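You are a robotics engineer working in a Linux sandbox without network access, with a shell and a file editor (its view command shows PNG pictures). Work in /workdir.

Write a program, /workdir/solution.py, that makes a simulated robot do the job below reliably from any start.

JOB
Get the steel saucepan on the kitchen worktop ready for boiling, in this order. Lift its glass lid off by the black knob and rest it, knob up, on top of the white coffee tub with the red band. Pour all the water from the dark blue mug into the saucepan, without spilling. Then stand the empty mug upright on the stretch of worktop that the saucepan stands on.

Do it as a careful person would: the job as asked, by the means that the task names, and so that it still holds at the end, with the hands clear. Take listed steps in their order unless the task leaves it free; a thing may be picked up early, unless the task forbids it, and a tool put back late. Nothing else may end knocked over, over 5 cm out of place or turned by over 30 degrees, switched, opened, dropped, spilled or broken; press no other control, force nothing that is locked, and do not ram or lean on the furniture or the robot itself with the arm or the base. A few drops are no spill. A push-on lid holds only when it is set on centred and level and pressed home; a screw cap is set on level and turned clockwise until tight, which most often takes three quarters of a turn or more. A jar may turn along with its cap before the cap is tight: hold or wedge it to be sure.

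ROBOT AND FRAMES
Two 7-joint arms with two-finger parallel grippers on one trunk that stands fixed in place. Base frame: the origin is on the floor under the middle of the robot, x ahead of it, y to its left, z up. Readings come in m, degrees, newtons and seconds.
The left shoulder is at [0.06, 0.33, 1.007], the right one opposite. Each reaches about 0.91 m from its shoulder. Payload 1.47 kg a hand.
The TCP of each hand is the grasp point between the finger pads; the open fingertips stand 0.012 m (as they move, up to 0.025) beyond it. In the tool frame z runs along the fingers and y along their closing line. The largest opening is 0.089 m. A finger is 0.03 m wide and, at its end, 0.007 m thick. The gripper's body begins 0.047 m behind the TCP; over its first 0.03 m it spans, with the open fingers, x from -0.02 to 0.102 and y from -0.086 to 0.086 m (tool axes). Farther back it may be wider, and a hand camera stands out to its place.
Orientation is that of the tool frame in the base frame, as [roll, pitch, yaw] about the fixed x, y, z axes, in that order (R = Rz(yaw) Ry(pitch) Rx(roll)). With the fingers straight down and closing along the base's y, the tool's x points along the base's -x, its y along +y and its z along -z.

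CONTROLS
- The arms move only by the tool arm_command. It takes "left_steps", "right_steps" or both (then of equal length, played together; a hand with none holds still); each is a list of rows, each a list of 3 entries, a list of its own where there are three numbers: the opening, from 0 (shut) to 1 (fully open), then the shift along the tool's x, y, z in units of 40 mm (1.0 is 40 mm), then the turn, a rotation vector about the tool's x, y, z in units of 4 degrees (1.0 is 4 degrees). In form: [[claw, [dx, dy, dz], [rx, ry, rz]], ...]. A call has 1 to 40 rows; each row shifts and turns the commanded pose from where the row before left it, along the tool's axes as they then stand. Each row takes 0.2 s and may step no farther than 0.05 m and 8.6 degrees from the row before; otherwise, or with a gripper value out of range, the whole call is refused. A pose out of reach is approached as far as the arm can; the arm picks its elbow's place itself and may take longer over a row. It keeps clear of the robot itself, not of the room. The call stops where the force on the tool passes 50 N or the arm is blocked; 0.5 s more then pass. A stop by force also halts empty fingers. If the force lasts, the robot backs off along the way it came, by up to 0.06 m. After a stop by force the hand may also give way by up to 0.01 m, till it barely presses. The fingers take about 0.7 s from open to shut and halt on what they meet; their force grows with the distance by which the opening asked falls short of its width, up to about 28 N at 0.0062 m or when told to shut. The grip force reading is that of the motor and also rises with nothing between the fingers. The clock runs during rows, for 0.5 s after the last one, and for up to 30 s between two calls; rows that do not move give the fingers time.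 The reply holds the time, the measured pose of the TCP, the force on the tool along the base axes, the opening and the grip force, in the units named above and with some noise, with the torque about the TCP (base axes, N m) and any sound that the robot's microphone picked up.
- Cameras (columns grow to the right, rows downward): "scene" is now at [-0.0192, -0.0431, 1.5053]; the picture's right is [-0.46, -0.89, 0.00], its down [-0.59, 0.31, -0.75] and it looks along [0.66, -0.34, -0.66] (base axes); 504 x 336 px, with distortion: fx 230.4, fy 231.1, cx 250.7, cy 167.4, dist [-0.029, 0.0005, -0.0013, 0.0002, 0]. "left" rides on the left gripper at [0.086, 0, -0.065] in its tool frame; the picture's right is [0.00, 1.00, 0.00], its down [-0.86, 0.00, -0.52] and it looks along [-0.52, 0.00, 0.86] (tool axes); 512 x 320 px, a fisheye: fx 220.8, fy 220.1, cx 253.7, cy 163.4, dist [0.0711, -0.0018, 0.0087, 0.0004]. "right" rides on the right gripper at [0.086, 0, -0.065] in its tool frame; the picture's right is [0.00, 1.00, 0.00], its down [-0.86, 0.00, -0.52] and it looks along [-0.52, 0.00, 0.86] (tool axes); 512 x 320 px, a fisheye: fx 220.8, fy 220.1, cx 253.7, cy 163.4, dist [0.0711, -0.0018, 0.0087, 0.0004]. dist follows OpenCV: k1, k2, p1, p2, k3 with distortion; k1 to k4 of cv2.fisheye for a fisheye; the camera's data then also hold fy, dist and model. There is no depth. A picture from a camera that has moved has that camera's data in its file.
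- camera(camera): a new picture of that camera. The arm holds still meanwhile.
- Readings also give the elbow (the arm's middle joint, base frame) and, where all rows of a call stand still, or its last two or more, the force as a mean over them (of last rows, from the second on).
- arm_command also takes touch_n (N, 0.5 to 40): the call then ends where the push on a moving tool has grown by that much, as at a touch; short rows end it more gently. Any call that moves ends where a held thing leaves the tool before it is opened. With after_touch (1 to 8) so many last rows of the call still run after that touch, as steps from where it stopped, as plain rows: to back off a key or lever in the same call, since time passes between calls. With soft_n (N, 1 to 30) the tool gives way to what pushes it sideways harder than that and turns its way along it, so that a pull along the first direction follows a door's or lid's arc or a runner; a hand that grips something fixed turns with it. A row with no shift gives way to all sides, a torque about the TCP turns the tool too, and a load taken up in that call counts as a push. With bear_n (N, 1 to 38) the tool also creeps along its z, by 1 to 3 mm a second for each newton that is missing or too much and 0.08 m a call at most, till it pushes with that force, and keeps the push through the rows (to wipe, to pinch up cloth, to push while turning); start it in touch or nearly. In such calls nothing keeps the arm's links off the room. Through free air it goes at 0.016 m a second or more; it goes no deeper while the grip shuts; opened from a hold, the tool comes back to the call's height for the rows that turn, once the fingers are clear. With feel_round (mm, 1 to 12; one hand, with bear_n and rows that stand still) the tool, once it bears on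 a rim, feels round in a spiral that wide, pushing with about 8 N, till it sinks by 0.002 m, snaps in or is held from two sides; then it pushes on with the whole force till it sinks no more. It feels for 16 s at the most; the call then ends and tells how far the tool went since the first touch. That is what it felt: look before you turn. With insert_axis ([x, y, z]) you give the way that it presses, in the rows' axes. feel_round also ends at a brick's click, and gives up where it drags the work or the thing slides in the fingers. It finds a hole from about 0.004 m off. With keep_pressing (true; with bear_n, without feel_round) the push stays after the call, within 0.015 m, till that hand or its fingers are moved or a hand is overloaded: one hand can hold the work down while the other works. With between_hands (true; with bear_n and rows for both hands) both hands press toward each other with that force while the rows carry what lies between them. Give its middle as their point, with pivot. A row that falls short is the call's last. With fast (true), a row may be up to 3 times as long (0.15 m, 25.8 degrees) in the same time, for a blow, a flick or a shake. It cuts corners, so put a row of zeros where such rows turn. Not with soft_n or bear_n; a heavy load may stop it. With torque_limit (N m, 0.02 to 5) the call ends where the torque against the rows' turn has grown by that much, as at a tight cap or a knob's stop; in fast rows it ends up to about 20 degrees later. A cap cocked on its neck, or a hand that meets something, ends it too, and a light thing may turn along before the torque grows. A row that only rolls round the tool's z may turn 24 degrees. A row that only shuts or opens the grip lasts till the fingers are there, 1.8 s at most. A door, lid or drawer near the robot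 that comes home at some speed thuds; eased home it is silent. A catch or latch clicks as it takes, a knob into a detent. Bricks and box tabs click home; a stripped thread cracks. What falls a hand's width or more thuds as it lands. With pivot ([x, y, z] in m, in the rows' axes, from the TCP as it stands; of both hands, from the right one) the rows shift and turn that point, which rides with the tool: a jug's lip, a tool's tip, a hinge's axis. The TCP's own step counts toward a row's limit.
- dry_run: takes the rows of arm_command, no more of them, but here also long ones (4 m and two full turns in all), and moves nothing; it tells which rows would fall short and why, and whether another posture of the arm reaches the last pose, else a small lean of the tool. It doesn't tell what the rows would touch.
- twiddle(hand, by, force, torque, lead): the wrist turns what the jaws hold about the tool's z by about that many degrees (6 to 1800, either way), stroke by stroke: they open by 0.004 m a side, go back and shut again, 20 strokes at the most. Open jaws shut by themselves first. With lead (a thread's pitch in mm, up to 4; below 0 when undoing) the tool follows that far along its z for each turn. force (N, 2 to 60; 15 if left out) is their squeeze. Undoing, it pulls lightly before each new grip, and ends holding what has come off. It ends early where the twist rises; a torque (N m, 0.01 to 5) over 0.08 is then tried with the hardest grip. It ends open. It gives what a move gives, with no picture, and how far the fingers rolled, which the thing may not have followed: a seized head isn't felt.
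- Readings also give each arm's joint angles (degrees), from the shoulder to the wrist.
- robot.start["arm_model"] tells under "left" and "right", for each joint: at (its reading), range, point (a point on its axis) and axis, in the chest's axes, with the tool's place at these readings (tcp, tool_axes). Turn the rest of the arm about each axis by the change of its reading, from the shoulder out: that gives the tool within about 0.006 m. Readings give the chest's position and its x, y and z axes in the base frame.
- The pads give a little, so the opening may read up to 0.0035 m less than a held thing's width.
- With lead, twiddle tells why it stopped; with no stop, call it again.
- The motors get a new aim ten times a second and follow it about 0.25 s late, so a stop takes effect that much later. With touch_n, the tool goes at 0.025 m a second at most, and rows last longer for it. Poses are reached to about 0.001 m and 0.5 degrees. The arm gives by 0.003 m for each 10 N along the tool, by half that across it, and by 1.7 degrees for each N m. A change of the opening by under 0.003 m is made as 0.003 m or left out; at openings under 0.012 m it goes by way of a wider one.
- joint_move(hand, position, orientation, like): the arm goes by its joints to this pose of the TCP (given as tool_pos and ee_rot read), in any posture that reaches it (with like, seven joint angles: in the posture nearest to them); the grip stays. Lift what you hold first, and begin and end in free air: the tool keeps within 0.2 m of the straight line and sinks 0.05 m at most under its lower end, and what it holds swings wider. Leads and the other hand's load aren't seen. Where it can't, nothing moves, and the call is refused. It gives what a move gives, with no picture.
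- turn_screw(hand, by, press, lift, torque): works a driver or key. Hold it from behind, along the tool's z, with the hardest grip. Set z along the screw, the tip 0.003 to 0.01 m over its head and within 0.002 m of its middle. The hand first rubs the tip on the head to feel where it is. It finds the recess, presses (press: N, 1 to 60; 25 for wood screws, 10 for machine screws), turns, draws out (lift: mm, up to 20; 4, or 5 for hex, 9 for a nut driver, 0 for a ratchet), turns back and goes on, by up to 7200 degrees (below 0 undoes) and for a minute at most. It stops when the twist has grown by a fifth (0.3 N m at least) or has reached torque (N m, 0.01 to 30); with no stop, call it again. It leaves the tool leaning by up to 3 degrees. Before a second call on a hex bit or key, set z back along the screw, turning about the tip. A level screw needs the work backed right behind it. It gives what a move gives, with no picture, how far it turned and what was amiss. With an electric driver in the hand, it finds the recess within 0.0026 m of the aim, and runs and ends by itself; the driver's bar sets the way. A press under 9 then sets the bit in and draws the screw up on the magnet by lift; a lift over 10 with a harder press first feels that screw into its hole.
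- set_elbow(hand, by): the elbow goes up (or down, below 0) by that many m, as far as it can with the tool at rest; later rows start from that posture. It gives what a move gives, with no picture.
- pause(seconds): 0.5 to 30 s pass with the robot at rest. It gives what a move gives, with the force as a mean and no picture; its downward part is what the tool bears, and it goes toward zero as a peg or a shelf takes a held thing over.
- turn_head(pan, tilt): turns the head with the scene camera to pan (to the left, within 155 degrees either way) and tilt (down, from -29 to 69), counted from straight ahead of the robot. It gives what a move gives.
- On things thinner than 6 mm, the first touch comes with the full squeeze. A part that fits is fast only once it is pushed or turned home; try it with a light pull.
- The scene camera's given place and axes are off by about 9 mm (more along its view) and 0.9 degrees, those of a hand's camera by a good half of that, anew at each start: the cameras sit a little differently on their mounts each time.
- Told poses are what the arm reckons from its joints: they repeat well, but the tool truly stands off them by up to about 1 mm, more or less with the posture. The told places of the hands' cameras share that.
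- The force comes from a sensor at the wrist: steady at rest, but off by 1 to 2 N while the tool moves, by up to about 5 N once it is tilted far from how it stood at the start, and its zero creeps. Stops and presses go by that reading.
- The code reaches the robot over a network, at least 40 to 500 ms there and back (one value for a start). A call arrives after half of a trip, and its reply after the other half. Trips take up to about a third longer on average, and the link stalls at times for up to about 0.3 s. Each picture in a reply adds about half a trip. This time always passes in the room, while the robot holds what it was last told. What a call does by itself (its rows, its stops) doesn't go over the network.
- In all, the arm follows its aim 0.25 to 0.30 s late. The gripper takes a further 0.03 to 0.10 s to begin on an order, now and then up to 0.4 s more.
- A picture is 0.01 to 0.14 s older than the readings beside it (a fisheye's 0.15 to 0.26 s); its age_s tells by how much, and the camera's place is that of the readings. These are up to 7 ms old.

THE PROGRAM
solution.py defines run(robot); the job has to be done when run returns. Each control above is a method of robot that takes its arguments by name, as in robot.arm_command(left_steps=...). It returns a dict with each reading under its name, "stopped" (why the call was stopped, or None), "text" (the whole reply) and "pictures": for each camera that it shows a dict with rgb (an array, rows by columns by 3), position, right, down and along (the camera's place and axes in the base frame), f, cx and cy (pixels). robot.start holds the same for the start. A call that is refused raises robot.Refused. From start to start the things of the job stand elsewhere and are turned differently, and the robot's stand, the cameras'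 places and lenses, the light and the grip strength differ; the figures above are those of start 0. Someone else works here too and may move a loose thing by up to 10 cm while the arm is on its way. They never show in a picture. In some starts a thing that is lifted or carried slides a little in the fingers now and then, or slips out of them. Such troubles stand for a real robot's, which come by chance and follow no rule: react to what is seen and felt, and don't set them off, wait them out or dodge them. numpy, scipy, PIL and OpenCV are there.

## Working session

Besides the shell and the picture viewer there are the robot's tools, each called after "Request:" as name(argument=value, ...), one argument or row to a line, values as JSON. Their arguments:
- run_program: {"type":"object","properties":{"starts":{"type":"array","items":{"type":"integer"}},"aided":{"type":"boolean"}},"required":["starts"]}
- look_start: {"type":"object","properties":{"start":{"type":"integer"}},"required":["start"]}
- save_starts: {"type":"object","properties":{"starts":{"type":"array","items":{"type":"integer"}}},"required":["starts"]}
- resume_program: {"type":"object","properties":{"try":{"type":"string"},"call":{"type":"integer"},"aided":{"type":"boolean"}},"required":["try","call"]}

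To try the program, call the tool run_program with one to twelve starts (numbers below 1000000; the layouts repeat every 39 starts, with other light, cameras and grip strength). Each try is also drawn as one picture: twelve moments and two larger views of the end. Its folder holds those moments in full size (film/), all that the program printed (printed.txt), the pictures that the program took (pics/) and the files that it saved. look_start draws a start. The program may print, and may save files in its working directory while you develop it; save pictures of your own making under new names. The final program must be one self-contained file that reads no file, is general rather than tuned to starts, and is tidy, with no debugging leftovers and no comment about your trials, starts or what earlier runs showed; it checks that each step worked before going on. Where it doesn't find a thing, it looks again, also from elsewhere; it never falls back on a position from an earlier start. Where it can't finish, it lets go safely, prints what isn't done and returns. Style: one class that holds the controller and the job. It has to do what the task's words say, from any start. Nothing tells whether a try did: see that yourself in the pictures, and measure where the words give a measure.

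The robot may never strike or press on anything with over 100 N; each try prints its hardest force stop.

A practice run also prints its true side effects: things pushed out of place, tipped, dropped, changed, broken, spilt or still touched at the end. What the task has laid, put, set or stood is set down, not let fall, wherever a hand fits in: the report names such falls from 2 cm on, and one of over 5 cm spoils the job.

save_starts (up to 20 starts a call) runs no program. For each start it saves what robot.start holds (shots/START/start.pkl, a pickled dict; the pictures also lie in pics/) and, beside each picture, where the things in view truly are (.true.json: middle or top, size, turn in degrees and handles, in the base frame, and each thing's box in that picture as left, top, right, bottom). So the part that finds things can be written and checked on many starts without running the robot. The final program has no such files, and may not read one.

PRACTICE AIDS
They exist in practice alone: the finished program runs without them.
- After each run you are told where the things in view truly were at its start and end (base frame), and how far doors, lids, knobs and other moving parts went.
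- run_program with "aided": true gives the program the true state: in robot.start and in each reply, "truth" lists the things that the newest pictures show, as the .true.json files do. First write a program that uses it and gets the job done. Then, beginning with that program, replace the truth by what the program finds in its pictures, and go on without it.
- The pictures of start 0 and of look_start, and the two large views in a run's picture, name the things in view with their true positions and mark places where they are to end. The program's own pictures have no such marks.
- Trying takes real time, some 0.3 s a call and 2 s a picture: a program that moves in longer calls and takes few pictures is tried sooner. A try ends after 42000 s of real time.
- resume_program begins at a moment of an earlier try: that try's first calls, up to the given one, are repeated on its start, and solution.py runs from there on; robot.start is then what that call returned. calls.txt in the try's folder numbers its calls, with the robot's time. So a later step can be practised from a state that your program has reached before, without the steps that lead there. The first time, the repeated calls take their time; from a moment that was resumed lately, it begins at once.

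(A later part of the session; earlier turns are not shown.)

View /workdir/dev/v.png

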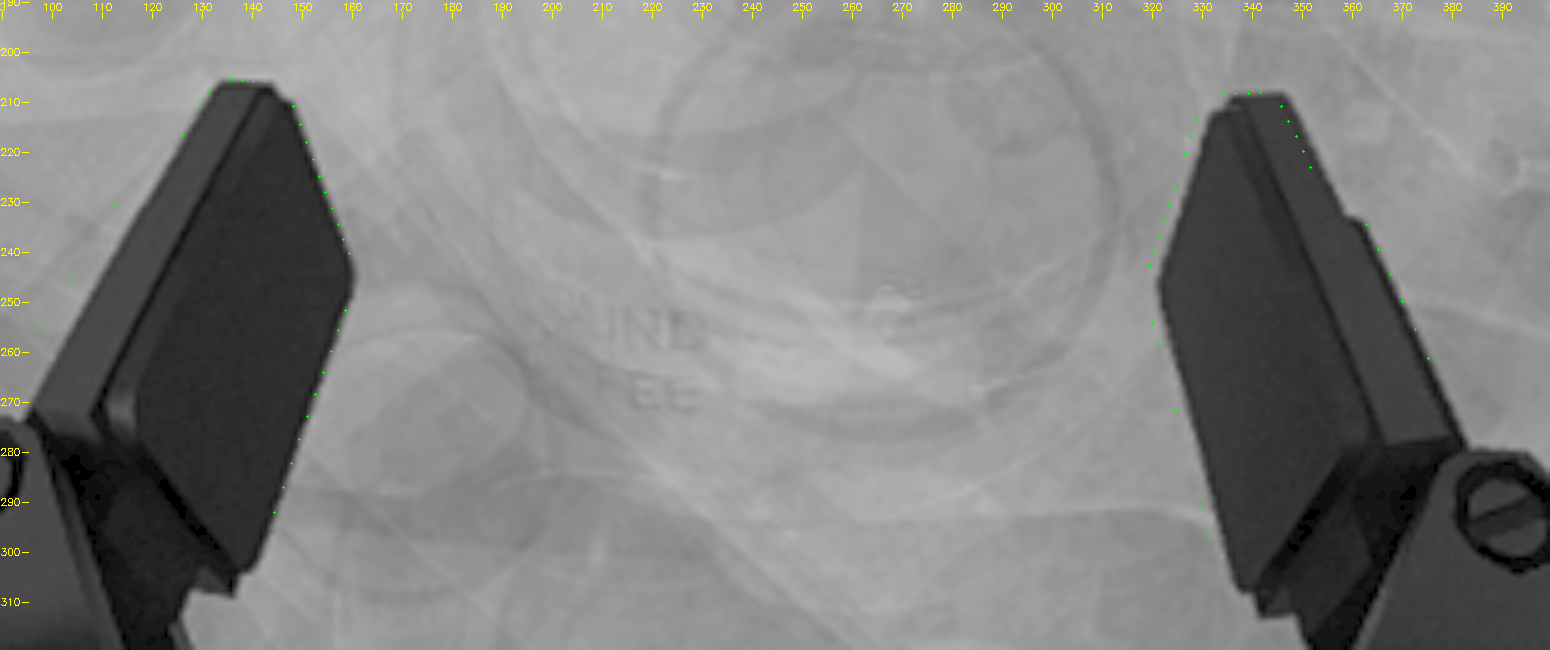

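```bash
cd /workdir; ls; ls dev runs; cat dev/lib.py; cat dev/vis.py
```

```text
dev
pics
runs
shots
solution.py
start0
dev:
e1.py
e2.py
e3.py
f1.py
f2.py
f3.py
k1.py
lib.py
log.py
m0.png
m1.png
m1.py
m2.png
m2.py
m3.png
mont.py
ov.py
sheet.py
tab.py
v.png
v2.png
vis.py

runs:
002_start1
004_start4
005_start4
006_start4
007_start16
007_start4
008_start16
import numpy as np, cv2, pickle, json
from scipy.spatial.transform import Rotation as Rot
from scipy.optimize import least_squares
np.set_printoptions(precision=4,suppress=True,linewidth=160)
def rpy2R(r): return Rot.from_euler('xyz',r,degrees=True).as_matrix()
def R2rpy(R): return Rot.from_matrix(R).as_euler('xyz',degrees=True)
def aim(az,pitch,roll=0):
    a,p=np.radians([az,pitch])
    z=np.array([np.cos(p)*np.cos(a),np.cos(p)*np.sin(a),-np.sin(p)])
    x=np.array([np.sin(p)*np.cos(a),np.sin(p)*np.sin(a),np.cos(p)])
    return np.column_stack([x,np.cross(z,x),z])@Rot.from_euler('z',roll,degrees=True).as_matrix()
def project(c,P):
    P=np.atleast_2d(P)-np.array(c['position'])
    X=P@np.array([c['right'],c['down'],c['along']]).T
    k=c['dist']
    if c['model']=='fisheye':
        r=np.hypot(X[:,0],X[:,1])+1e-12; th=np.arctan2(r,X[:,2]); t2=th*th
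        s=th*(1+t2*(k[0]+t2*(k[1]+t2*(k[2]+t2*k[3]))))/r
        x,y=X[:,0]*s,X[:,1]*s
    else:
        a,b=X[:,0]/X[:,2],X[:,1]/X[:,2]; r2=a*a+b*b; s=1+r2*(k[0]+r2*(k[1]+r2*k[4]))
        x=a*s+2*k[2]*a*b+k[3]*(r2+2*a*a); y=b*s+k[2]*(r2+2*b*b)+2*k[3]*a*b
    return np.column_stack([c['cx']+c['f']*x,c['cy']+c['fy']*y])
def rays(c,uv):
    uv=np.atleast_2d(uv).astype(float); k=c['dist']
    x=(uv[:,0]-c['cx'])/c['f']; y=(uv[:,1]-c['cy'])/c['fy']
    if c['model']=='fisheye':
        rd=np.hypot(x,y)+1e-12; th=rd.copy()
        for _ in range(12):
            t2=th*th; th=rd/(1+t2*(k[0]+t2*(k[1]+t2*(k[2]+t2*k[3]))))
        D=np.column_stack([x/rd*np.sin(th),y/rd*np.sin(th),np.cos(th)])
    else:
        a,b=x.copy(),y.copy()
        for _ in range(10):
            r2=a*a+b*b; s=1+r2*(k[0]+r2*(k[1]+r2*k[4]))
            a,b=(x-2*k[2]*a*b-k[3]*(r2+2*a*a))/s,(y-k[2]*(r2+2*b*b)-2*k[3]*a*b)/s
        D=np.column_stack([a,b,np.ones_like(a)]); D/=np.linalg.norm(D,axis=1)[:,None]
    return D@np.array([c['right'],c['down'],c['along']])
def onplane(c,uv,z):
    D=rays(c,uv); o=np.array(c['position']); return o+D*((z-o[2])/D[:,2])[:,None]
def tri(obs):
    A=np.zeros((3,3)); b=np.zeros(3)
    for c,uv in obs:
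        d=rays(c,uv)[0]; M=np.eye(3)-np.outer(d,d); A+=M; b+=M@np.array(c['position'])
    return np.linalg.solve(A,b)
def load(p):
    c=json.load(open(p.replace('.png','.json'))); c['rgb']=cv2.imread(p)[:,:,::-1].copy(); return c
class Kin:
    def __init__(s,start,hand):
        m=start['arm_model'][hand]; s.at=np.radians(m['at']); s.lim=np.radians(m['range'])
        C=np.array(start['chest axes']).T; o=np.array(start['chest position'])
        s.pt=np.array(m['point'])@C.T+o; s.ax=np.array(m['axis'])@C.T; s.ax/=np.linalg.norm(s.ax,axis=1)[:,None]
        s.tcp=C@np.array(m['tcp'])+o; s.R=C@np.array(m['tool_axes']).T
    def fk(s,q):
        R=np.eye(3); t=np.zeros(3); P=[];A=[]
        for i in range(7):
            P.append(R@s.pt[i]+t); A.append(R@s.ax[i])
            Ri=cv2.Rodrigues(s.ax[i]*(q[i]-s.at[i]))[0]
            t=t+R@(s.pt[i]-Ri@s.pt[i]); R=R@Ri
        return R@s.tcp+t,R@s.R,np.array(P),np.array(A)
    def ik(s,p,R,q,n=100):
        q=np.array(q,float)
        for _ in range(n):
            pp,RR,P,A=s.fk(q)
            e=np.r_[p-pp,0.3*cv2.Rodrigues(R@RR.T)[0].ravel()]
            if np.linalg.norm(e)<1e-4: break
            J=np.vstack([np.cross(A,pp-P).T,0.3*A.T])
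            dq=J.T@np.linalg.solve(J@J.T+1e-4*np.eye(6),e)
            q=np.clip(q+dq*min(1,0.3/np.abs(dq).max()),s.lim[:,0],s.lim[:,1])
        return q,np.linalg.norm(e)
class Ctl:
    def __init__(s,robot):
        s.r=robot; s.last=dict(robot.start); s.grip={'left':1.,'right':1.}
    def take(s,rep,tag=''):
        s.last.update({k:v for k,v in rep.items()}); L=s.last
        if not tag.startswith('cam'): print(tag,L['time_s'],L['right_tool_pos'],'F',L['right_ft_force'],'T',L['right_wrist_torque'],'w',L['right_gripper_width'],L['right_grip_force'],[int(x) for x in L['right_joint angles']],(rep.get('stopped') or '')[:70],{k:v for k,v in rep.items() if 'sound' in k or 'hear' in k} or '')
        return rep
    def pose(s,h): return np.array(s.last[h+'_tool_pos']),rpy2R(s.last[h+'_ee_rot'])
    def rows(s,h,poses,step=0.04,turn=7,grip=None):
        p,R=s.pose(h); out=[]
        g=s.grip[h] if grip is None else grip
        for p1,R1 in poses:
            p1=np.array(p1,float); rv=Rot.from_matrix(R.T@R1).as_rotvec(); d=p1-p
            n=max(1,int(np.ceil(max(np.linalg.norm(d)/step,np.degrees(np.linalg.norm(rv))/turn))))
            for i in range(n):
                out.append([g,list(R.T@d/n/0.04),list(np.degrees(rv)/n/4)]); R=R@Rot.from_rotvec(rv/n).as_matrix()
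            p=p1
        return json.loads(json.dumps(out))
    def go(s,h,poses,step=0.04,turn=7,grip=None,**kw):
        rows=s.rows(h,poses,step,turn,grip)
        if grip is not None: s.grip[h]=grip
        for i in range(0,len(rows),40):
            rep=s.take(s.r.arm_command(**{h+'_steps':rows[i:i+40]},**kw),'go')
            if rep['stopped']: break
        return rep
    def setgrip(s,h,g,n=3):
        s.grip[h]=g
        return s.take(s.r.arm_command(**{h+'_steps':[[g,[0,0,0],[0,0,0]]]*n}),'grip')
    def jm(s,h,p,R,like=None):
        kw={} if like is None else {'like':[float(x) for x in like]}
        return s.take(s.r.joint_move(hand=h,position=[float(x) for x in p],orientation=[float(x) for x in R2rpy(R)],**kw),'jm')
    def cam(s,c): return s.take(s.r.camera(camera=c),'cam '+c)['pictures'][c]
from lib import *
from ov import crop
import glob
from scipy.ndimage import map_coordinates
def fix(c,x):
    c=dict(c); A=np.array([c['right'],c['down'],c['along']])
    c['position']=np.array(c['position'])+x[:3]@A
    B=Rot.from_rotvec(x[3:6]).as_matrix().T@A
    c['right'],c['down'],c['along']=B
    return c
def calib(C):
    sift=cv2.SIFT_create(1500,contrastThreshold=0.015); F=[]; M=[]; bf=cv2.BFMatcher()
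    for c in C:
        g=cv2.cvtColor(c['rgb'],cv2.COLOR_RGB2GRAY)
        k,de=sift.detectAndCompute(g,None); F.append((np.array([q.pt for q in k])-0.25,de))
    for i in range(len(C)):
        for j in range(i):
            if np.linalg.norm(np.array(C[i]['position'])-C[j]['position'])<0.02: continue
            m=[a for a,b in bf.knnMatch(F[i][1],F[j][1],k=2) if a.distance<0.75*b.distance]
            if len(m)<5: continue
            a,b=F[i][0][[a.queryIdx for a in m]],F[j][0][[a.trainIdx for a in m]]; ok=np.linalg.norm(a-b,axis=1)>3
            M.append((i,j,a[ok],b[ok]))
    def res(x):
        D=[fix(c,x) for c in C]; out=[]
        for i,j,a,b in M:
            if not len(a): continue
            ra,rb=rays(D[i],a),rays(D[j],b); t=D[i]['position']-D[j]['position']; t/=np.linalg.norm(t)
            na,nb=np.cross(t,ra),np.cross(t,rb)
            out.append(220*np.sum(na*rb,1)/np.sqrt(np.sum(na**2,1)+np.sum(nb**2,1)))
        return np.concatenate(out)
    x=np.zeros(6)
    for fsq in(3,1,0.5): x=least_squares(res,x,loss='cauchy',f_scale=fsq,x_scale=0.01).x
    r=res(x); print('calib',x[:3]*1000,np.degrees(x[3:6]),len(r),(abs(r)<1).sum(),np.median(abs(r[abs(r)<3])))
    return x
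def ring(c,r,ax=(0,0,1),n=72):
    ax=np.array(ax,float); ax/=np.linalg.norm(ax); e=np.cross(ax,[0.3,0.9,0.1]); e/=np.linalg.norm(e); g=np.cross(ax,e)
    t=np.arange(n)*2*np.pi/n; return np.array(c)+r*(np.outer(np.cos(t),e)+np.outer(np.sin(t),g))
def fit(C,model,x,sign,ws=(8,4,2.5,2.5),img=None):
    G=[cv2.GaussianBlur(np.log(8+(img(c) if img else c['rgb'].astype(np.float32).mean(2))),(0,0),0.6) if sign==-2 else cv2.GaussianBlur((img(c) if img else c['rgb'].astype(np.float32).mean(2)),(0,0),0.6) for c in C]
    for w in ws:
        O=[]
        for c,g in zip(C,G):
            uv=project(c,model(x)); t=np.roll(uv,-1,0)-np.roll(uv,1,0); n=np.column_stack([t[:,1],-t[:,0]]); n/=np.linalg.norm(n,axis=1)[:,None]
            n*=np.sign(np.sum(n*(uv-uv.mean(0))))
            s=np.arange(-w-.5,w+.51,0.25); P=uv[:,None]+n[:,None]*s[None,:,None]
            v=map_coordinates(g,[P[...,1],P[...,0]],order=1,cval=np.nan); d=v[:,4:]-v[:,:-4]; d=abs(d) if sign==0 else d*np.sign(sign)
            d=np.nan_to_num(d); k=d.argmax(1); ok=d.max(1)>3
            O.append((uv+n*s[k+2][:,None],n,ok))
        f=lambda x:np.concatenate([np.sum((project(c,model(x))-q)*n,1)[ok] for c,(q,n,ok) in zip(C,O)])
        x=least_squares(f,x,loss='cauchy',f_scale=w/5,x_scale=0.01).x
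    r=f(x); return x,np.median(abs(r)),np.mean(abs(r)<1)
```

```bash
cd /workdir; cat dev/e2.py; echo ------; cat dev/e3.py; echo -----; cat dev/m2.py; echo ----; cat dev/f3.py; echo; cat dev/ov.py; cat dev/sheet.py; cat dev/tab.py
```

```text
def run(robot):
    c=Ctl(robot); T={t['name']:t for t in robot.start['truth']['things']} if isinstance(robot.start['truth'],dict) else {t['name']:t for t in robot.start['truth']}
    pan=np.array(T['saucepan lid']['centre'][:2]); tub=np.array(T['coffee tub']['centre'][:2]); m=T['mug']; hy=np.radians(m['yaw'])
    mug=np.array(m['centre'][:2])-0.0195*np.array([np.cos(hy),np.sin(hy)])
    up=np.array([0,0,1.]); H='right'
    c.jm('left',(0.42,0.12,1.22),aim(-55,15))
    c.jm(H,(0.36,-0.25,1.18),aim(0,45),like=[0,-50,5,140,0,40,0])
    R=aim(-10,32); k=np.r_[pan,1.0275]; g=k-0.014*R[:,2]+0.003*R[:,0]
    for n in range(3):
        c.go(H,[(g-0.06*R[:,2],R)],grip=0.75)
        c.go(H,[(g,R)],step=0.01,touch_n=5)
        c.setgrip(H,0)
        for dz in (0.004,0.012,0.024,0.04):
            rep=c.go(H,[(g+dz*up,R)],step=0.004); c.take(robot.pause(seconds=0.5))
            if rep['stopped']: print(rep['text'][-300:]); break
        c.cam(H)
        if c.last['right_gripper_width']>0.03: break
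        c.setgrip(H,0.75)
    else: return
    t=np.r_[tub,1.101+0.0445]+(g-k)
    c.go(H,[(g+[0.02,0.07,0.06],R),(g+[0.05,0.1,0.145],R),(t+0.027*up,R)],step=0.02); c.cam(H); c.cam('left')
    
    if c.last['right_gripper_width']<0.03: return
    c.go(H,[(t-0.01*up,R)],step=0.004,touch_n=3); c.take(robot.pause(seconds=0.5)); c.cam(H)
    c.setgrip(H,0.75); p,_=c.pose(H)
    c.go(H,[(p-0.07*R[:,2],R)],step=0.02); c.cam(H); c.cam('left')
    az=-5; R=aim(az,10); f=aim(az,0)[:,2]; r=np.array([f[1],-f[0],0])
    b=np.r_[mug,0.91]; g=b+0.053*up-0.006*f
    c.go(H,[(g-0.12*f+0.15*up,R),(g-0.08*f,R)],grip=1); c.cam(H)
    c.go(H,[(g,R)],step=0.01,touch_n=4); c.take(robot.pause(seconds=0.5)); c.cam(H); c.cam('left')
    c.setgrip(H,0); c.cam(H)
    c.go(H,[(g+0.02*up,R)],step=0.005); c.take(robot.pause(seconds=0.5)); c.cam(H)
    lip=b+0.098*up+0.04*r
    def pose(th):
        Q=Rot.from_rotvec(f*np.radians(th)).as_matrix()
        h=np.interp(th,[0,30,60,90,120],[0.115,0.105,0.075,0.05,0.045]); s=np.interp(th,[0,30,90,120],[0.04,0.035,0.03,0.02])
        return np.r_[pan,0.993+h]-s*r+Q@(g-lip),Q@R
    c.go(H,[(g+0.1*up,R),pose(0)],step=0.01); c.take(robot.pause(seconds=0.5)); c.cam(H); c.cam('left')
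    for a,b_ in ((0,40),(40,60),(60,70),(70,80),(80,90),(90,115)):
        c.go(H,[pose(x) for x in np.arange(a+1,b_+1,1.)]); c.cam(H); c.take(robot.pause(seconds=0.5))
    c.go(H,[pose(x) for x in np.arange(110,-1,-5.)]); c.take(robot.pause(seconds=0.5)); c.cam(H)
    c.go(H,[(g+0.1*up,R),(g+0.015*up,R)],step=0.02)
    c.go(H,[(g-0.01*up,R)],step=0.004,touch_n=3); c.take(robot.pause(seconds=0.5))
    c.setgrip(H,1); p,_=c.pose(H)
    c.go(H,[(p-0.09*f,R),(p-0.15*f+0.15*up,aim(0,35))],step=0.02); c.cam(H)
------
def box(x,y,z,d=0.006):
    g=[np.linspace(a,b,max(2,int(abs(b-a)/d)+2)) for a,b in (x,y,z)]
    P=np.stack(np.meshgrid(*g,indexing='ij'),-1); m=np.ones(P.shape[:3],bool); m[1:-1,1:-1,1:-1]=False
    return P[m]
def hand(w):
    h=w/2; P=[box((-.022,.022),(-.05,.05),(-.047,-.07)),box((-.038,.038),(-.05,.05),(-.07,-.15)),box((.068,.104),(-.018,.018),(-.09,-.055))]
    for s in(-1,1):
        P+=[box((-.015,.015),(s*h,s*(h+.008)),(-.022,.017)),box((-.016,.016),(s*h,s*(h+.02)),(-.04,-.02)),box((-.018,.018),(s*h,s*(h+.042)),(-.08,-.036))]
    return np.vstack(P)
def run(robot):
    c=Ctl(robot); H='right'; up=np.array([0,0,1.]); pan=np.array([.509,-.311])
    p,R=c.pose(H); c.grip[H]=0
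    az=-5; f=aim(az,0)[:,2]; r=np.array([f[1],-f[0],0])
    top=p+R@[0.0305,0,0.0003]
    d=np.cos(np.radians(BETA))*f+np.sin(np.radians(BETA))*r; ax=np.cross(up,d)
    lip=top+0.04*d
    t=np.linspace(0,2*np.pi,48); M=np.vstack([top+np.column_stack([.04*np.cos(t),.04*np.sin(t),-z+0*t]) for z in np.linspace(0,.098,20)])
    P=np.vstack([M,p+hand(.08)@R.T])-lip
    def pose(th):
        Q=Rot.from_rotvec(ax*np.radians(th)).as_matrix()
        L=np.r_[pan,0.993]-np.interp(th,[0,50,70,120],S)*d-BACK*f
        X=L+P@Q.T; rr=np.hypot(*(X[:,:2]-pan).T); gap=np.maximum(0,np.maximum(rr-.076,.067-rr))
        near=gap<MARG; h=max(0.005,np.max(0.993+np.sqrt(MARG**2-gap[near]**2)-X[near,2])) if near.any() else 0.005
        if th%15==0: print(th,round(h,3),end='; ')
        return L+h*up+Q@(p-lip),Q@R
    c.go(H,[(p+0.1*up,R),pose(0)],step=0.015)
    c.go(H,[pose(x) for x in np.arange(5,46,5.)])
    c.go(H,[pose(x) for x in np.arange(45+RATE,115.1,RATE)],turn=8.5); c.cam(H); c.take(robot.pause(seconds=1.5))
    c.go(H,[pose(x) for x in np.arange(110,-1,-5.)]); c.cam(H); c.cam('left')
-----
from vis import *
import sys
def tool(c):
    A=np.array([c['right'],c['down'],c['along']]).T
    a=np.radians(31.14); B=np.array([[0,1,0],[-np.cos(a),0,-np.sin(a)],[-np.sin(a),0,np.cos(a)]]).T
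    R=A@B.T; return np.array(c['position'])-R@[0.086,0,-0.065],R
def heldfit(c,x,X):
    p,R=tool(c); c=fix(c,x)
    m=lambda X:p+ring(X[:3],0.0368,[1,X[3],X[4]])@R.T
    X,a,b=fit([c],m,X,-1,(14,10,6,3,2)); ax=np.array([1,X[3],X[4]]); ax/=np.linalg.norm(ax)
    return X,'rim %s  side %.1f fwd %.1f  axis@grip %s q %.2f %.2f'%(X[:3]*1000,np.degrees(np.arctan(X[3])),np.degrees(np.arctan(X[4])),(X[:3]-ax*X[0]/ax[0])*1000,a,b)
if __name__=='__main__':
  for D,n in(('../runs/007_start16/pics/',7),('../runs/006_start4/pics/',9)):
    fs=sorted(glob.glob(D+'*right.png')); x=calib([load(f) for f in fs[:n]+fs[-1:]])
    X=np.array([0.045,0,0,0,-0.17])
    for f in fs[n:-1]:
        X,s=heldfit(load(f),x,X); print(f[-13:-10],s)
----
from vis import *
from m2 import tool
fs=sorted(glob.glob('../runs/005_start4/pics/*right.png')); f6=sorted(glob.glob('../runs/006_start4/pics/*right.png'))
C=[load(f) for f in fs]
x=calib(C+[load(f) for f in f6[9:]])
def toolcam(c):
    p,R=tool(c); c=dict(c); c['position']=R.T@(np.array(c['position'])-p)
    for k in('right','down','along'): c[k]=R.T@c[k]
    return c
def outline(q,w=0.0444):
    xh,zt,t1,t2,zt2=q; P=[];T=[]
    for s in(-1,1):
        y=s*w
        E=[([xh,y+s*.0015,zt],[xh,y+s*(t1-.0015),zt],4),([xh-.004,y,zt2],[-xh+.004,y,zt2],10),([-xh,y,zt-.004],[-xh,y,-.018],10),([xh,y+s*t1,zt-.002],[xh,y+s*t1,0.001],5),([xh,y+s*t2,-.006],[xh,y+s*t2,-.02],6)]
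        for a,b,n in E: P.append(np.linspace(a,b,n)); T.append(np.tile(np.subtract(b,a)/np.linalg.norm(np.subtract(b,a)),(n,1)))
    return np.vstack(P),np.vstack(T)
def normals(c,P,T):
    uv=project(c,P); t=project(c,P+1e-4*T)-uv; n=np.column_stack([t[:,1],-t[:,0]]); n/=np.linalg.norm(n,axis=1)[:,None]
    mid=project(c,np.column_stack([0*P[:,0]+.005,np.sign(P[:,1])*0.046,0*P[:,0]-.004]))
    return uv,n*np.sign(np.sum(n*(uv-mid),1))[:,None]
def edges(g,uv,n,w):
    s=np.arange(-w-.5,w+.51,0.25); P=uv[:,None]+n[:,None]*s[None,:,None]
    v=map_coordinates(g,[P[...,1],P[...,0]],order=1,mode='nearest'); d=v[:,4:]-v[:,:-4]
    return uv+n*s[d.argmax(1)+2][:,None]
g=np.mean([c['rgb'].mean(2) for c in C],0)
c=fix(toolcam(C[1]),x)
q=np.array([.015,.011,.007,.009,.011])
for w in(5,3,2,2):
    uv,n=normals(c,*outline(q)); e=edges(g,uv,n,w)
    q=least_squares(lambda q:np.sum((project(c,outline(q)[0])-e)*n,1),q,loss='cauchy',f_scale=.5,x_scale=.001).x
r=np.sum((project(c,outline(q)[0])-e)*n,1); print(q*1000,r.round(1))
c0=toolcam(C[1]); y=x.copy()
z=least_squares(lambda z:np.sum((project(fix(c0,np.r_[z[:3],x[3:]]),outline(z[3:])[0])-e)*n,1),np.r_[x[:3],q],loss='cauchy',f_scale=.5,x_scale=.001); print(z.x*1000,z.fun.round(1))
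c['rgb']=np.repeat(g[...,None],3,2).astype(np.uint8)
cv2.imwrite('v.png',crop(c,(90,190,400,320),5,[outline(q)[0]],0.5))

from lib import *
def circ(c,r,z,n=90):
    t=np.linspace(0,2*np.pi,n); return np.column_stack([c[0]+r*np.cos(t),c[1]+r*np.sin(t),np.full(n,z)])
def crop(c,box,sc,curves=(),gamma=0.6):
    x0,y0,x1,y1=box
    im=cv2.resize(c['rgb'][y0:y1,x0:x1,::-1],None,fx=sc,fy=sc,interpolation=cv2.INTER_CUBIC)
    im=(255*(im/255.)**gamma).astype(np.uint8)
    for P in curves:
        uv=(project(c,P)-[x0,y0]+0.5)*sc-0.5
        for p in uv: cv2.circle(im,(int(p[0]),int(p[1])),1,(0,255,0),-1)
    for x in range(-(-x0//10)*10,x1,10): cv2.putText(im,str(x),(int((x-x0+.5)*sc)-10,10),0,0.33,(0,255,255),1); cv2.line(im,(int((x-x0+.5)*sc),12),(int((x-x0+.5)*sc),18),(0,255,255))
    for y in range(-(-y0//10)*10,y1,10): cv2.putText(im,str(y),(0,int((y-y0+.5)*sc)+3),0,0.33,(0,255,255),1); cv2.line(im,(22,int((y-y0+.5)*sc)),(28,int((y-y0+.5)*sc)),(0,255,255))
    return im
if __name__=='__main__':
    D='../runs/005_start4/pics/'
    pan=(0.509,-0.311); mug=(0.672-0.0195*0.866,-0.119-0.0195*0.5)
    a=crop(load(D+'011_right.png'),(160,120,360,280),4,[circ(pan,0.0765,0.99)])
    b=crop(load(D+'034_left.png'),(200,100,400,260),4,[circ(pan,0.0765,0.99)])
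    c=crop(load(D+'016_right.png'),(170,50,370,210),4,[circ(mug,0.04,1.008),circ(mug,0.04,0.91)])
    d=crop(load(D+'031_left.png'),(220,110,353,217),6,[circ(mug,0.04,1.008),circ(mug,0.04,0.91)])
    d=cv2.resize(d,(800,640))
    cv2.imwrite('v.png',np.vstack([np.hstack([a,b]),np.hstack([c,d])]))
import sys,glob,cv2,numpy as np
# sheet.py out scale cols files...
out,sc,cols=sys.argv[1],float(sys.argv[2]),int(sys.argv[3]); ims=[]
for f in sys.argv[4:]:
    im=cv2.imread(f); im=cv2.resize(im,(int(512*sc),int(320*sc)),interpolation=cv2.INTER_CUBIC if sc>1 else cv2.INTER_AREA)
    cv2.putText(im,'/'.join(f.split('/')[-3::2]).replace('.png',''),(4,14),0,0.45,(0,255,255),1); ims.append(im)
while len(ims)%cols: ims.append(ims[0]*0)
cv2.imwrite(out,np.vstack([np.hstack(ims[i:i+cols]) for i in range(0,len(ims),cols)]))
import json,pickle,numpy as np
a=np.radians(-135); U=np.array([np.cos(a),np.sin(a)]); V=np.array([-np.sin(a),np.cos(a)])
for s in range(40):
    T={}
    for c in ['scene','right','left']:
        for t in json.load(open(f'shots/{s}/pics/000_{c}.true.json'))['things']: T[t['name']]=t
    d=pickle.load(open(f'shots/{s}/start.pkl','rb'))
    p=np.array(T['saucepan lid']['centre'][:2])
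    f=lambda q: np.round([(np.array(q[:2])-p)@U,(np.array(q[:2])-p)@V],3)
    m=T['mug']; mb=np.array(m['centre'][:2])-0.0195*np.array([np.cos(np.radians(m['yaw'])),np.sin(np.radians(m['yaw']))])
    print(s,'pan',p,T['saucepan']['yaw'],'wt',f(T['left kitchen worktop']['top']),'tub',f(T['coffee tub']['centre']),'mugc',m['centre'][:2],f(m['centre']),f(mb),m['yaw'],'Rj',[int(x) for x in d['right_joint angles'][:3]],'Lj',[int(x) for x in d['left_joint angles'][:3]], [k for k in T if k not in('saucepan','saucepan lid','mug','coffee tub','left kitchen worktop','striped dish towel','lid','plastic cup')])
```

```bash
cd /workdir; python dev/tab.py; cat shots/4/pics/000_scene.true.json | head -c 5000; ls runs/005_start4/pics | grep png | tr '\n' ' '
```

```text
0 pan [ 0.509 -0.311] -135.0 wt [-0.103  0.188] tub [-0.225  0.12 ] mugc [0.632, -0.118] [-0.223 -0.049] [-0.233 -0.032] 164.0 Rj [69, -44, -22] Lj [50, 9, 4] []
1 pan [ 0.509 -0.382] -135.0 wt [-0.103  0.188] tub [-0.226  0.12 ] mugc [0.614, -0.204] [-0.2   -0.052] [-0.218 -0.059] -112.0 Rj [-53, -33, 17] Lj [48, 3, 5] []
2 pan [ 0.509 -0.382] -135.0 wt [-0.103  0.188] tub [-0.244  0.093] mugc [0.573, -0.224] [-0.157 -0.066] [-0.161 -0.047] 146.0 Rj [53, -29, -7] Lj [53, 10, 4] []
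3 pan [ 0.509 -0.311] -135.0 wt [-0.103  0.188] tub [-0.264  0.124] mugc [0.62, -0.089] [-0.235 -0.078] [-0.235 -0.098] -43.0 Rj [70, -38, -20] Lj [52, 2, 1] []
4 pan [ 0.509 -0.311] -135.0 wt [-0.103  0.188] tub [-0.225  0.12 ] mugc [0.672, -0.119] [-0.251 -0.021] [-0.232 -0.026] 30.0 Rj [75, -37, -24] Lj [28, 19, 13] []
5 pan [ 0.544 -0.276] -135.0 wt [-0.103  0.188] tub [-0.225  0.12 ] mugc [0.688, -0.075] [-0.244 -0.04 ] [-0.231 -0.055] -3.0 Rj [80, -36, -25] Lj [30, 25, 16] []
6 pan [ 0.544 -0.347] -135.0 wt [-0.103  0.188] tub [-0.226  0.12 ] mugc [0.638, -0.193] [-0.175 -0.042] [-0.157 -0.036] 63.0 Rj [-65, -34, 23] Lj [40, 24, 7] []
7 pan [ 0.509 -0.311] -135.0 wt [-0.103  0.189] tub [-0.226  0.098] mugc [0.584, -0.143] [-0.172 -0.066] [-0.189 -0.074] -110.0 Rj [77, -41, -22] Lj [47, 3, 6] []
8 pan [ 0.509 -0.311] -135.0 wt [-0.103  0.189] tub [-0.225  0.12 ] mugc [0.616, -0.113] [-0.216 -0.064] [-0.231 -0.052] -174.0 Rj [56, -25, -10] Lj [53, 1, 0] []
9 pan [ 0.509 -0.311] -135.0 wt [-0.103  0.189] tub [-0.225  0.12 ] mugc [0.645, -0.088] [-0.254 -0.062] [-0.248 -0.08 ] -29.0 Rj [78, -39, -23] Lj [42, 20, 0] []
10 pan [ 0.509 -0.311] -135.0 wt [-0.103  0.189] tub [-0.225  0.12 ] mugc [0.627, -0.116] [-0.221 -0.054] [-0.202 -0.051] 55.0 Rj [52, -29, -7] Lj [40, 2, 13] []
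11 pan [ 0.58  -0.311] -135.0 wt [-0.103  0.187] tub [-0.247  0.126] mugc [0.681, -0.157] [-0.18  -0.037] [-0.181 -0.018] 137.0 Rj [61, -33, -10] Lj [25, 17, 14] []
12 pan [ 0.544 -0.347] -135.0 wt [-0.103  0.188] tub [-0.226  0.12 ] mugc [0.641, -0.154] [-0.205 -0.068] [-0.208 -0.087] -53.0 Rj [79, -38, -23] Lj [32, 28, 15] []
13 pan [ 0.509 -0.311] -135.0 wt [-0.103  0.188] tub [-0.251  0.121] mugc [0.631, -0.125] [-0.218 -0.045] [-0.236 -0.04 ] -152.0 Rj [56, -28, -9] Lj [38, 12, 5] []
14 pan [ 0.544 -0.347] -135.0 wt [-0.103  0.188] tub [-0.204  0.113] mugc [0.682, -0.128] [-0.252 -0.057] [-0.27  -0.065] -112.0 Rj [76, -43, -23] Lj [44, 0, 8] []
15 pan [ 0.509 -0.382] -135.0 wt [-0.103  0.188] tub [-0.226  0.12 ] mugc [0.628, -0.21] [-0.206 -0.037] [-0.187 -0.042] 31.0 Rj [-63, -39, 18] Lj [38, 1, 14] []
16 pan [ 0.509 -0.311] -135.0 wt [-0.103  0.188] tub [-0.225  0.12 ] mugc [0.629, -0.134] [-0.21 -0.04] [-0.192 -0.048] 21.0 Rj [58, -29, -11] Lj [30, 22, 11] []
17 pan [ 0.651 -0.311] -135.0 wt [-0.102  0.188] tub [-0.224  0.12 ] mugc [0.802, -0.098] [-0.257 -0.044] [-0.239 -0.051] 22.0 Rj [66, -43, -21] Lj [48, 4, 3] []
18 pan [ 0.509 -0.311] -135.0 wt [-0.103  0.188] tub [-0.225  0.12 ] mugc [0.625, -0.111] [-0.223 -0.059] [-0.239 -0.047] -174.0 Rj [52, -27, -8] Lj [50, 2, 2] []
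19 pan [ 0.509 -0.311] -135.0 wt [-0.103  0.189] tub [-0.225  0.12 ] mugc [0.645, -0.122] [-0.23  -0.037] [-0.223 -0.056] -26.0 Rj [79, -38, -24] Lj [30, 23, 13] []
20 pan [ 0.545 -0.276] -135.0 wt [-0.103  0.187] tub [-0.281  0.114] mugc [0.681, -0.074] [-0.239 -0.047] [-0.226 -0.061] -4.0 Rj [73, -36, -25] Lj [40, -1, 10] []
21 pan [ 0.509 -0.311] -135.0 wt [-0.103  0.189] tub [-0.171  0.129] mugc [0.667, -0.111] [-0.253 -0.03 ] [-0.234 -0.024] 61.0 Rj [80, -37, -24] Lj [50, 2, 3] []
22 pan [ 0.509 -0.311] -135.0 wt [-0.103  0.188] tub [-0.197  0.123] mugc [0.614, -0.129] [-0.203 -0.054] [-0.196 -0.073] -24.0 Rj [-76, -28, 33] Lj [44, 0, 7] ['slotted spoon', 'tap spout', 'wooden spoon']
23 pan [ 0.544 -0.347] -135.0 wt [-0.103  0.188] tub [-0.226  0.12 ] mugc [0.681, -0.175] [-0.218 -0.025] [-0.2  -0.02] 60.0 Rj [52, -30, -7] Lj [54, 5, 0] []
24 pan [ 0.509 -0.382] -135.0 wt [-0.103  0.188] tub [-0.213  0.118] mugc [0.563, -0.229] [-0.146 -0.07 ] [-0.149 -0.089] -53.0 Rj [54, -31, -7] Lj [38, 0, 14] []
25 pan [ 0.545 -0.346] -135.0 wt [-0.102  0.188] tub [-0.245  0.12 ] mugc [0.683, -0.116] [-0.26  -0.065] [-0.25  -0.082] -13.0 Rj [74, -38, -22] Lj [28, 20, 13] []
26 pan [ 0.509 -0.382] -135.0 wt [-0.103  0.188] tub [-0.226  0.12 ] mugc [0.583, -0.216] [-0.17  -0.065] [-0.185 -0.078] -95.0 Rj [71, -41, -20] Lj [40, 2, 13] []
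27 pan [ 0.509 -0.311] -135.0 wt [-0.103  0.189] tub [-0.225  0.12 ] mugc [0.661, -0.067] [-0.28  -0.065] [-0.299 -0.07 ] -121.0 Rj [52, -30, -7] Lj [30, 20, 10] []
28 pan [ 0.509 -0.311] -135.0 wt [-0.103  0.189] tub [-0.217  0.093] mugc [0.616, -0.092] [-0.231 -0.079] [-0.248 -0.072] -158.0 Rj [53, -28, -8] Lj [47, 3, 5] []
29 pan [ 0.545 -0.346] -135.0 wt [-0.102  0.188] tub [-0.218  0.072] mugc [0.672, -0.128] [-0.244 -0.064] [-0.263 -0.063] -140.0 Rj [70, -41, -19] Lj [48, 2, 5] []
30 pan [ 0.509 -0.311] -135.0 wt [-0.103  0.189] tub [-0.263  0.124] mugc [0.572, -0.147] [-0.161 -0.071] [-0.169 -0.054] 161.0 Rj [52, -30, -7] Lj [20, 19, 25] []
31 pan [ 0.545 -0.276] -135.0 wt [-0.103  0.187] tub [-0.225  0.119] mugc [0.692, -0.039] [-0.272 -0.064] [-0.281 -0.047] 165.0 Rj [53, -24, -9] Lj [35, 29, 9] []
32 pan [ 0.545 -0.276] -135.0 wt [-0.103  0.187] tub [-0.198  0.113] mugc [0.644, -0.057] [-0.225 -0.085] [-0.244 -0.082] -144.0 Rj [54, -23, -9] Lj [46, 5, 6] []
33 pan [ 0.509 -0.311] -135.0 wt [-0.103  0.189] tub [-0.225  0.12 ] mugc [0.634, -0.142] [-0.208 -0.031] [-0.189 -0.029] 52.0 Rj [-66, -35, 23] Lj [43, 7, 11] []
34 pan [ 0.509 -0.311] -135.0 wt [-0.103  0.188] tub [-0.269  0.109] mugc [0.652, -0.079] [-0.265 -0.063] [-0.275 -0.046] 166.0 Rj [75, -37, -24] Lj [44, 3, 9] []
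35 pan [ 0.509 -0.382] -135.0 wt [-0.103  0.188] tub [-0.269  0.12 ] mugc [0.615, -0.19] [-0.211 -0.061] [-0.191 -0.061] 44.0 Rj [53, -35, -7] Lj [46, 5, 6] []
36 pan [ 0.509 -0.311] -135.0 wt [-0.103  0.189] tub [-0.264  0.131] mugc [0.675, -0.106] [-0.262 -0.028] [-0.26  -0.008] 128.0 Rj [52, -30, -7] Lj [48, 0, 4] []
37 pan [ 0.509 -0.311] -135.0 wt [-0.103  0.189] tub [-0.225  0.12 ] mugc [0.593, -0.173] [-0.157 -0.038] [-0.158 -0.019] 138.0 Rj [-76, -27, 33] Lj [47, 6, 6] []
38 pan [ 0.545 -0.346] -135.0 wt [-0.102  0.188] tub [-0.224  0.12 ] mugc [0.671, -0.15] [-0.228 -0.049] [-0.226 -0.069] -39.0 Rj [51, -26, -8] Lj [31, 24, 12] []
39 pan [ 0.509 -0.311] -135.0 wt [-0.103  0.189] tub [-0.225  0.12 ] mugc [0.632, -0.118] [-0.223 -0.049] [-0.233 -0.032] 164.0 Rj [76, -42, -23] Lj [31, 24, 13] []
{"time_s": 0.0, "things": [{"name": "saucepan lid", "centre": [0.509, -0.311, 1.008], "size": [0.153, 0.153, 0.05], "yaw": -135.0, "tilt": 0, "foot_top_z": [0.983, 1.033], "handles": [[0.509, -0.311, 1.028]], "box": [264, 153, 310, 184]}, {"name": "coffee tub", "centre": [0.753, -0.237, 1.004], "size": [0.148, 0.148, 0.187], "yaw": -135.0, "tilt": 0, "foot_top_z": [0.91, 1.097], "box": [226, 113, 265, 158]}, {"name": "mug", "centre": [0.672, -0.119, 0.959], "size": [0.119, 0.08, 0.098], "yaw": 30.0, "tilt": 0, "foot_top_z": [0.91, 1.008], "handles": [[0.718, -0.093, 0.966]], "box": [210, 140, 235, 173]}, {"name": "saucepan", "centre": [0.459, -0.361, 0.951], "size": [0.293, 0.151, 0.083], "yaw": -135.0, "tilt": 0, "foot_top_z": [0.91, 0.993], "handles": [[0.393, -0.427, 0.982]], "box": [264, 156, 356, 199]}, {"name": "left kitchen worktop", "top": [0.715, -0.371, 0.91], "size": [0.497, 0.596], "yaw": -135.0}, {"name": "striped dish towel", "centre": [0.593, -0.397, 1.379],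 "corners": [[0.66, -0.449, 1.189], [0.66, -0.424, 1.187], [0.551, -0.335, 1.441], [0.524, -0.379, 1.581]], "top_z": 1.6, "own_corners": [[0.585, -0.381, 1.164], [0.586, -0.437, 1.18], [0.524, -0.379, 1.581], [0.644, -0.375, 1.492]], "lies_open": 0.14, "box": [303, -10, 341, 97]}, {"name": "plastic cup", "centre": [0.778, -0.014, 0.965], "size": [0.08, 0.078, 0.11], "yaw": -135.0, "tilt": 0, "foot_top_z": [0.91, 1.02], "box": [177, 125, 199, 158]}, {"name": "lid", "centre": [0.753, -0.237, 1.096], "size": [0.156, 0.156, 0.01], "yaw": -135.0, "tilt": 0, "foot_top_z": [1.091, 1.101], "box": [224, 97, 266, 119]}]}000_left.png 000_right.png 000_scene.png 004_right.png 007_right.png 009_right.png 011_right.png 014_right.png 016_right.png 018_right.png 021_right.png 023_right.png 027_scene.png 029_left.png 031_left.png 034_left.png 
```

```bash
cd /workdir; python dev/sheet.py dev/v.png 0.75 4 $(ls runs/005_start4/pics/*right.png | head -16)
```

```text
(no output)
```

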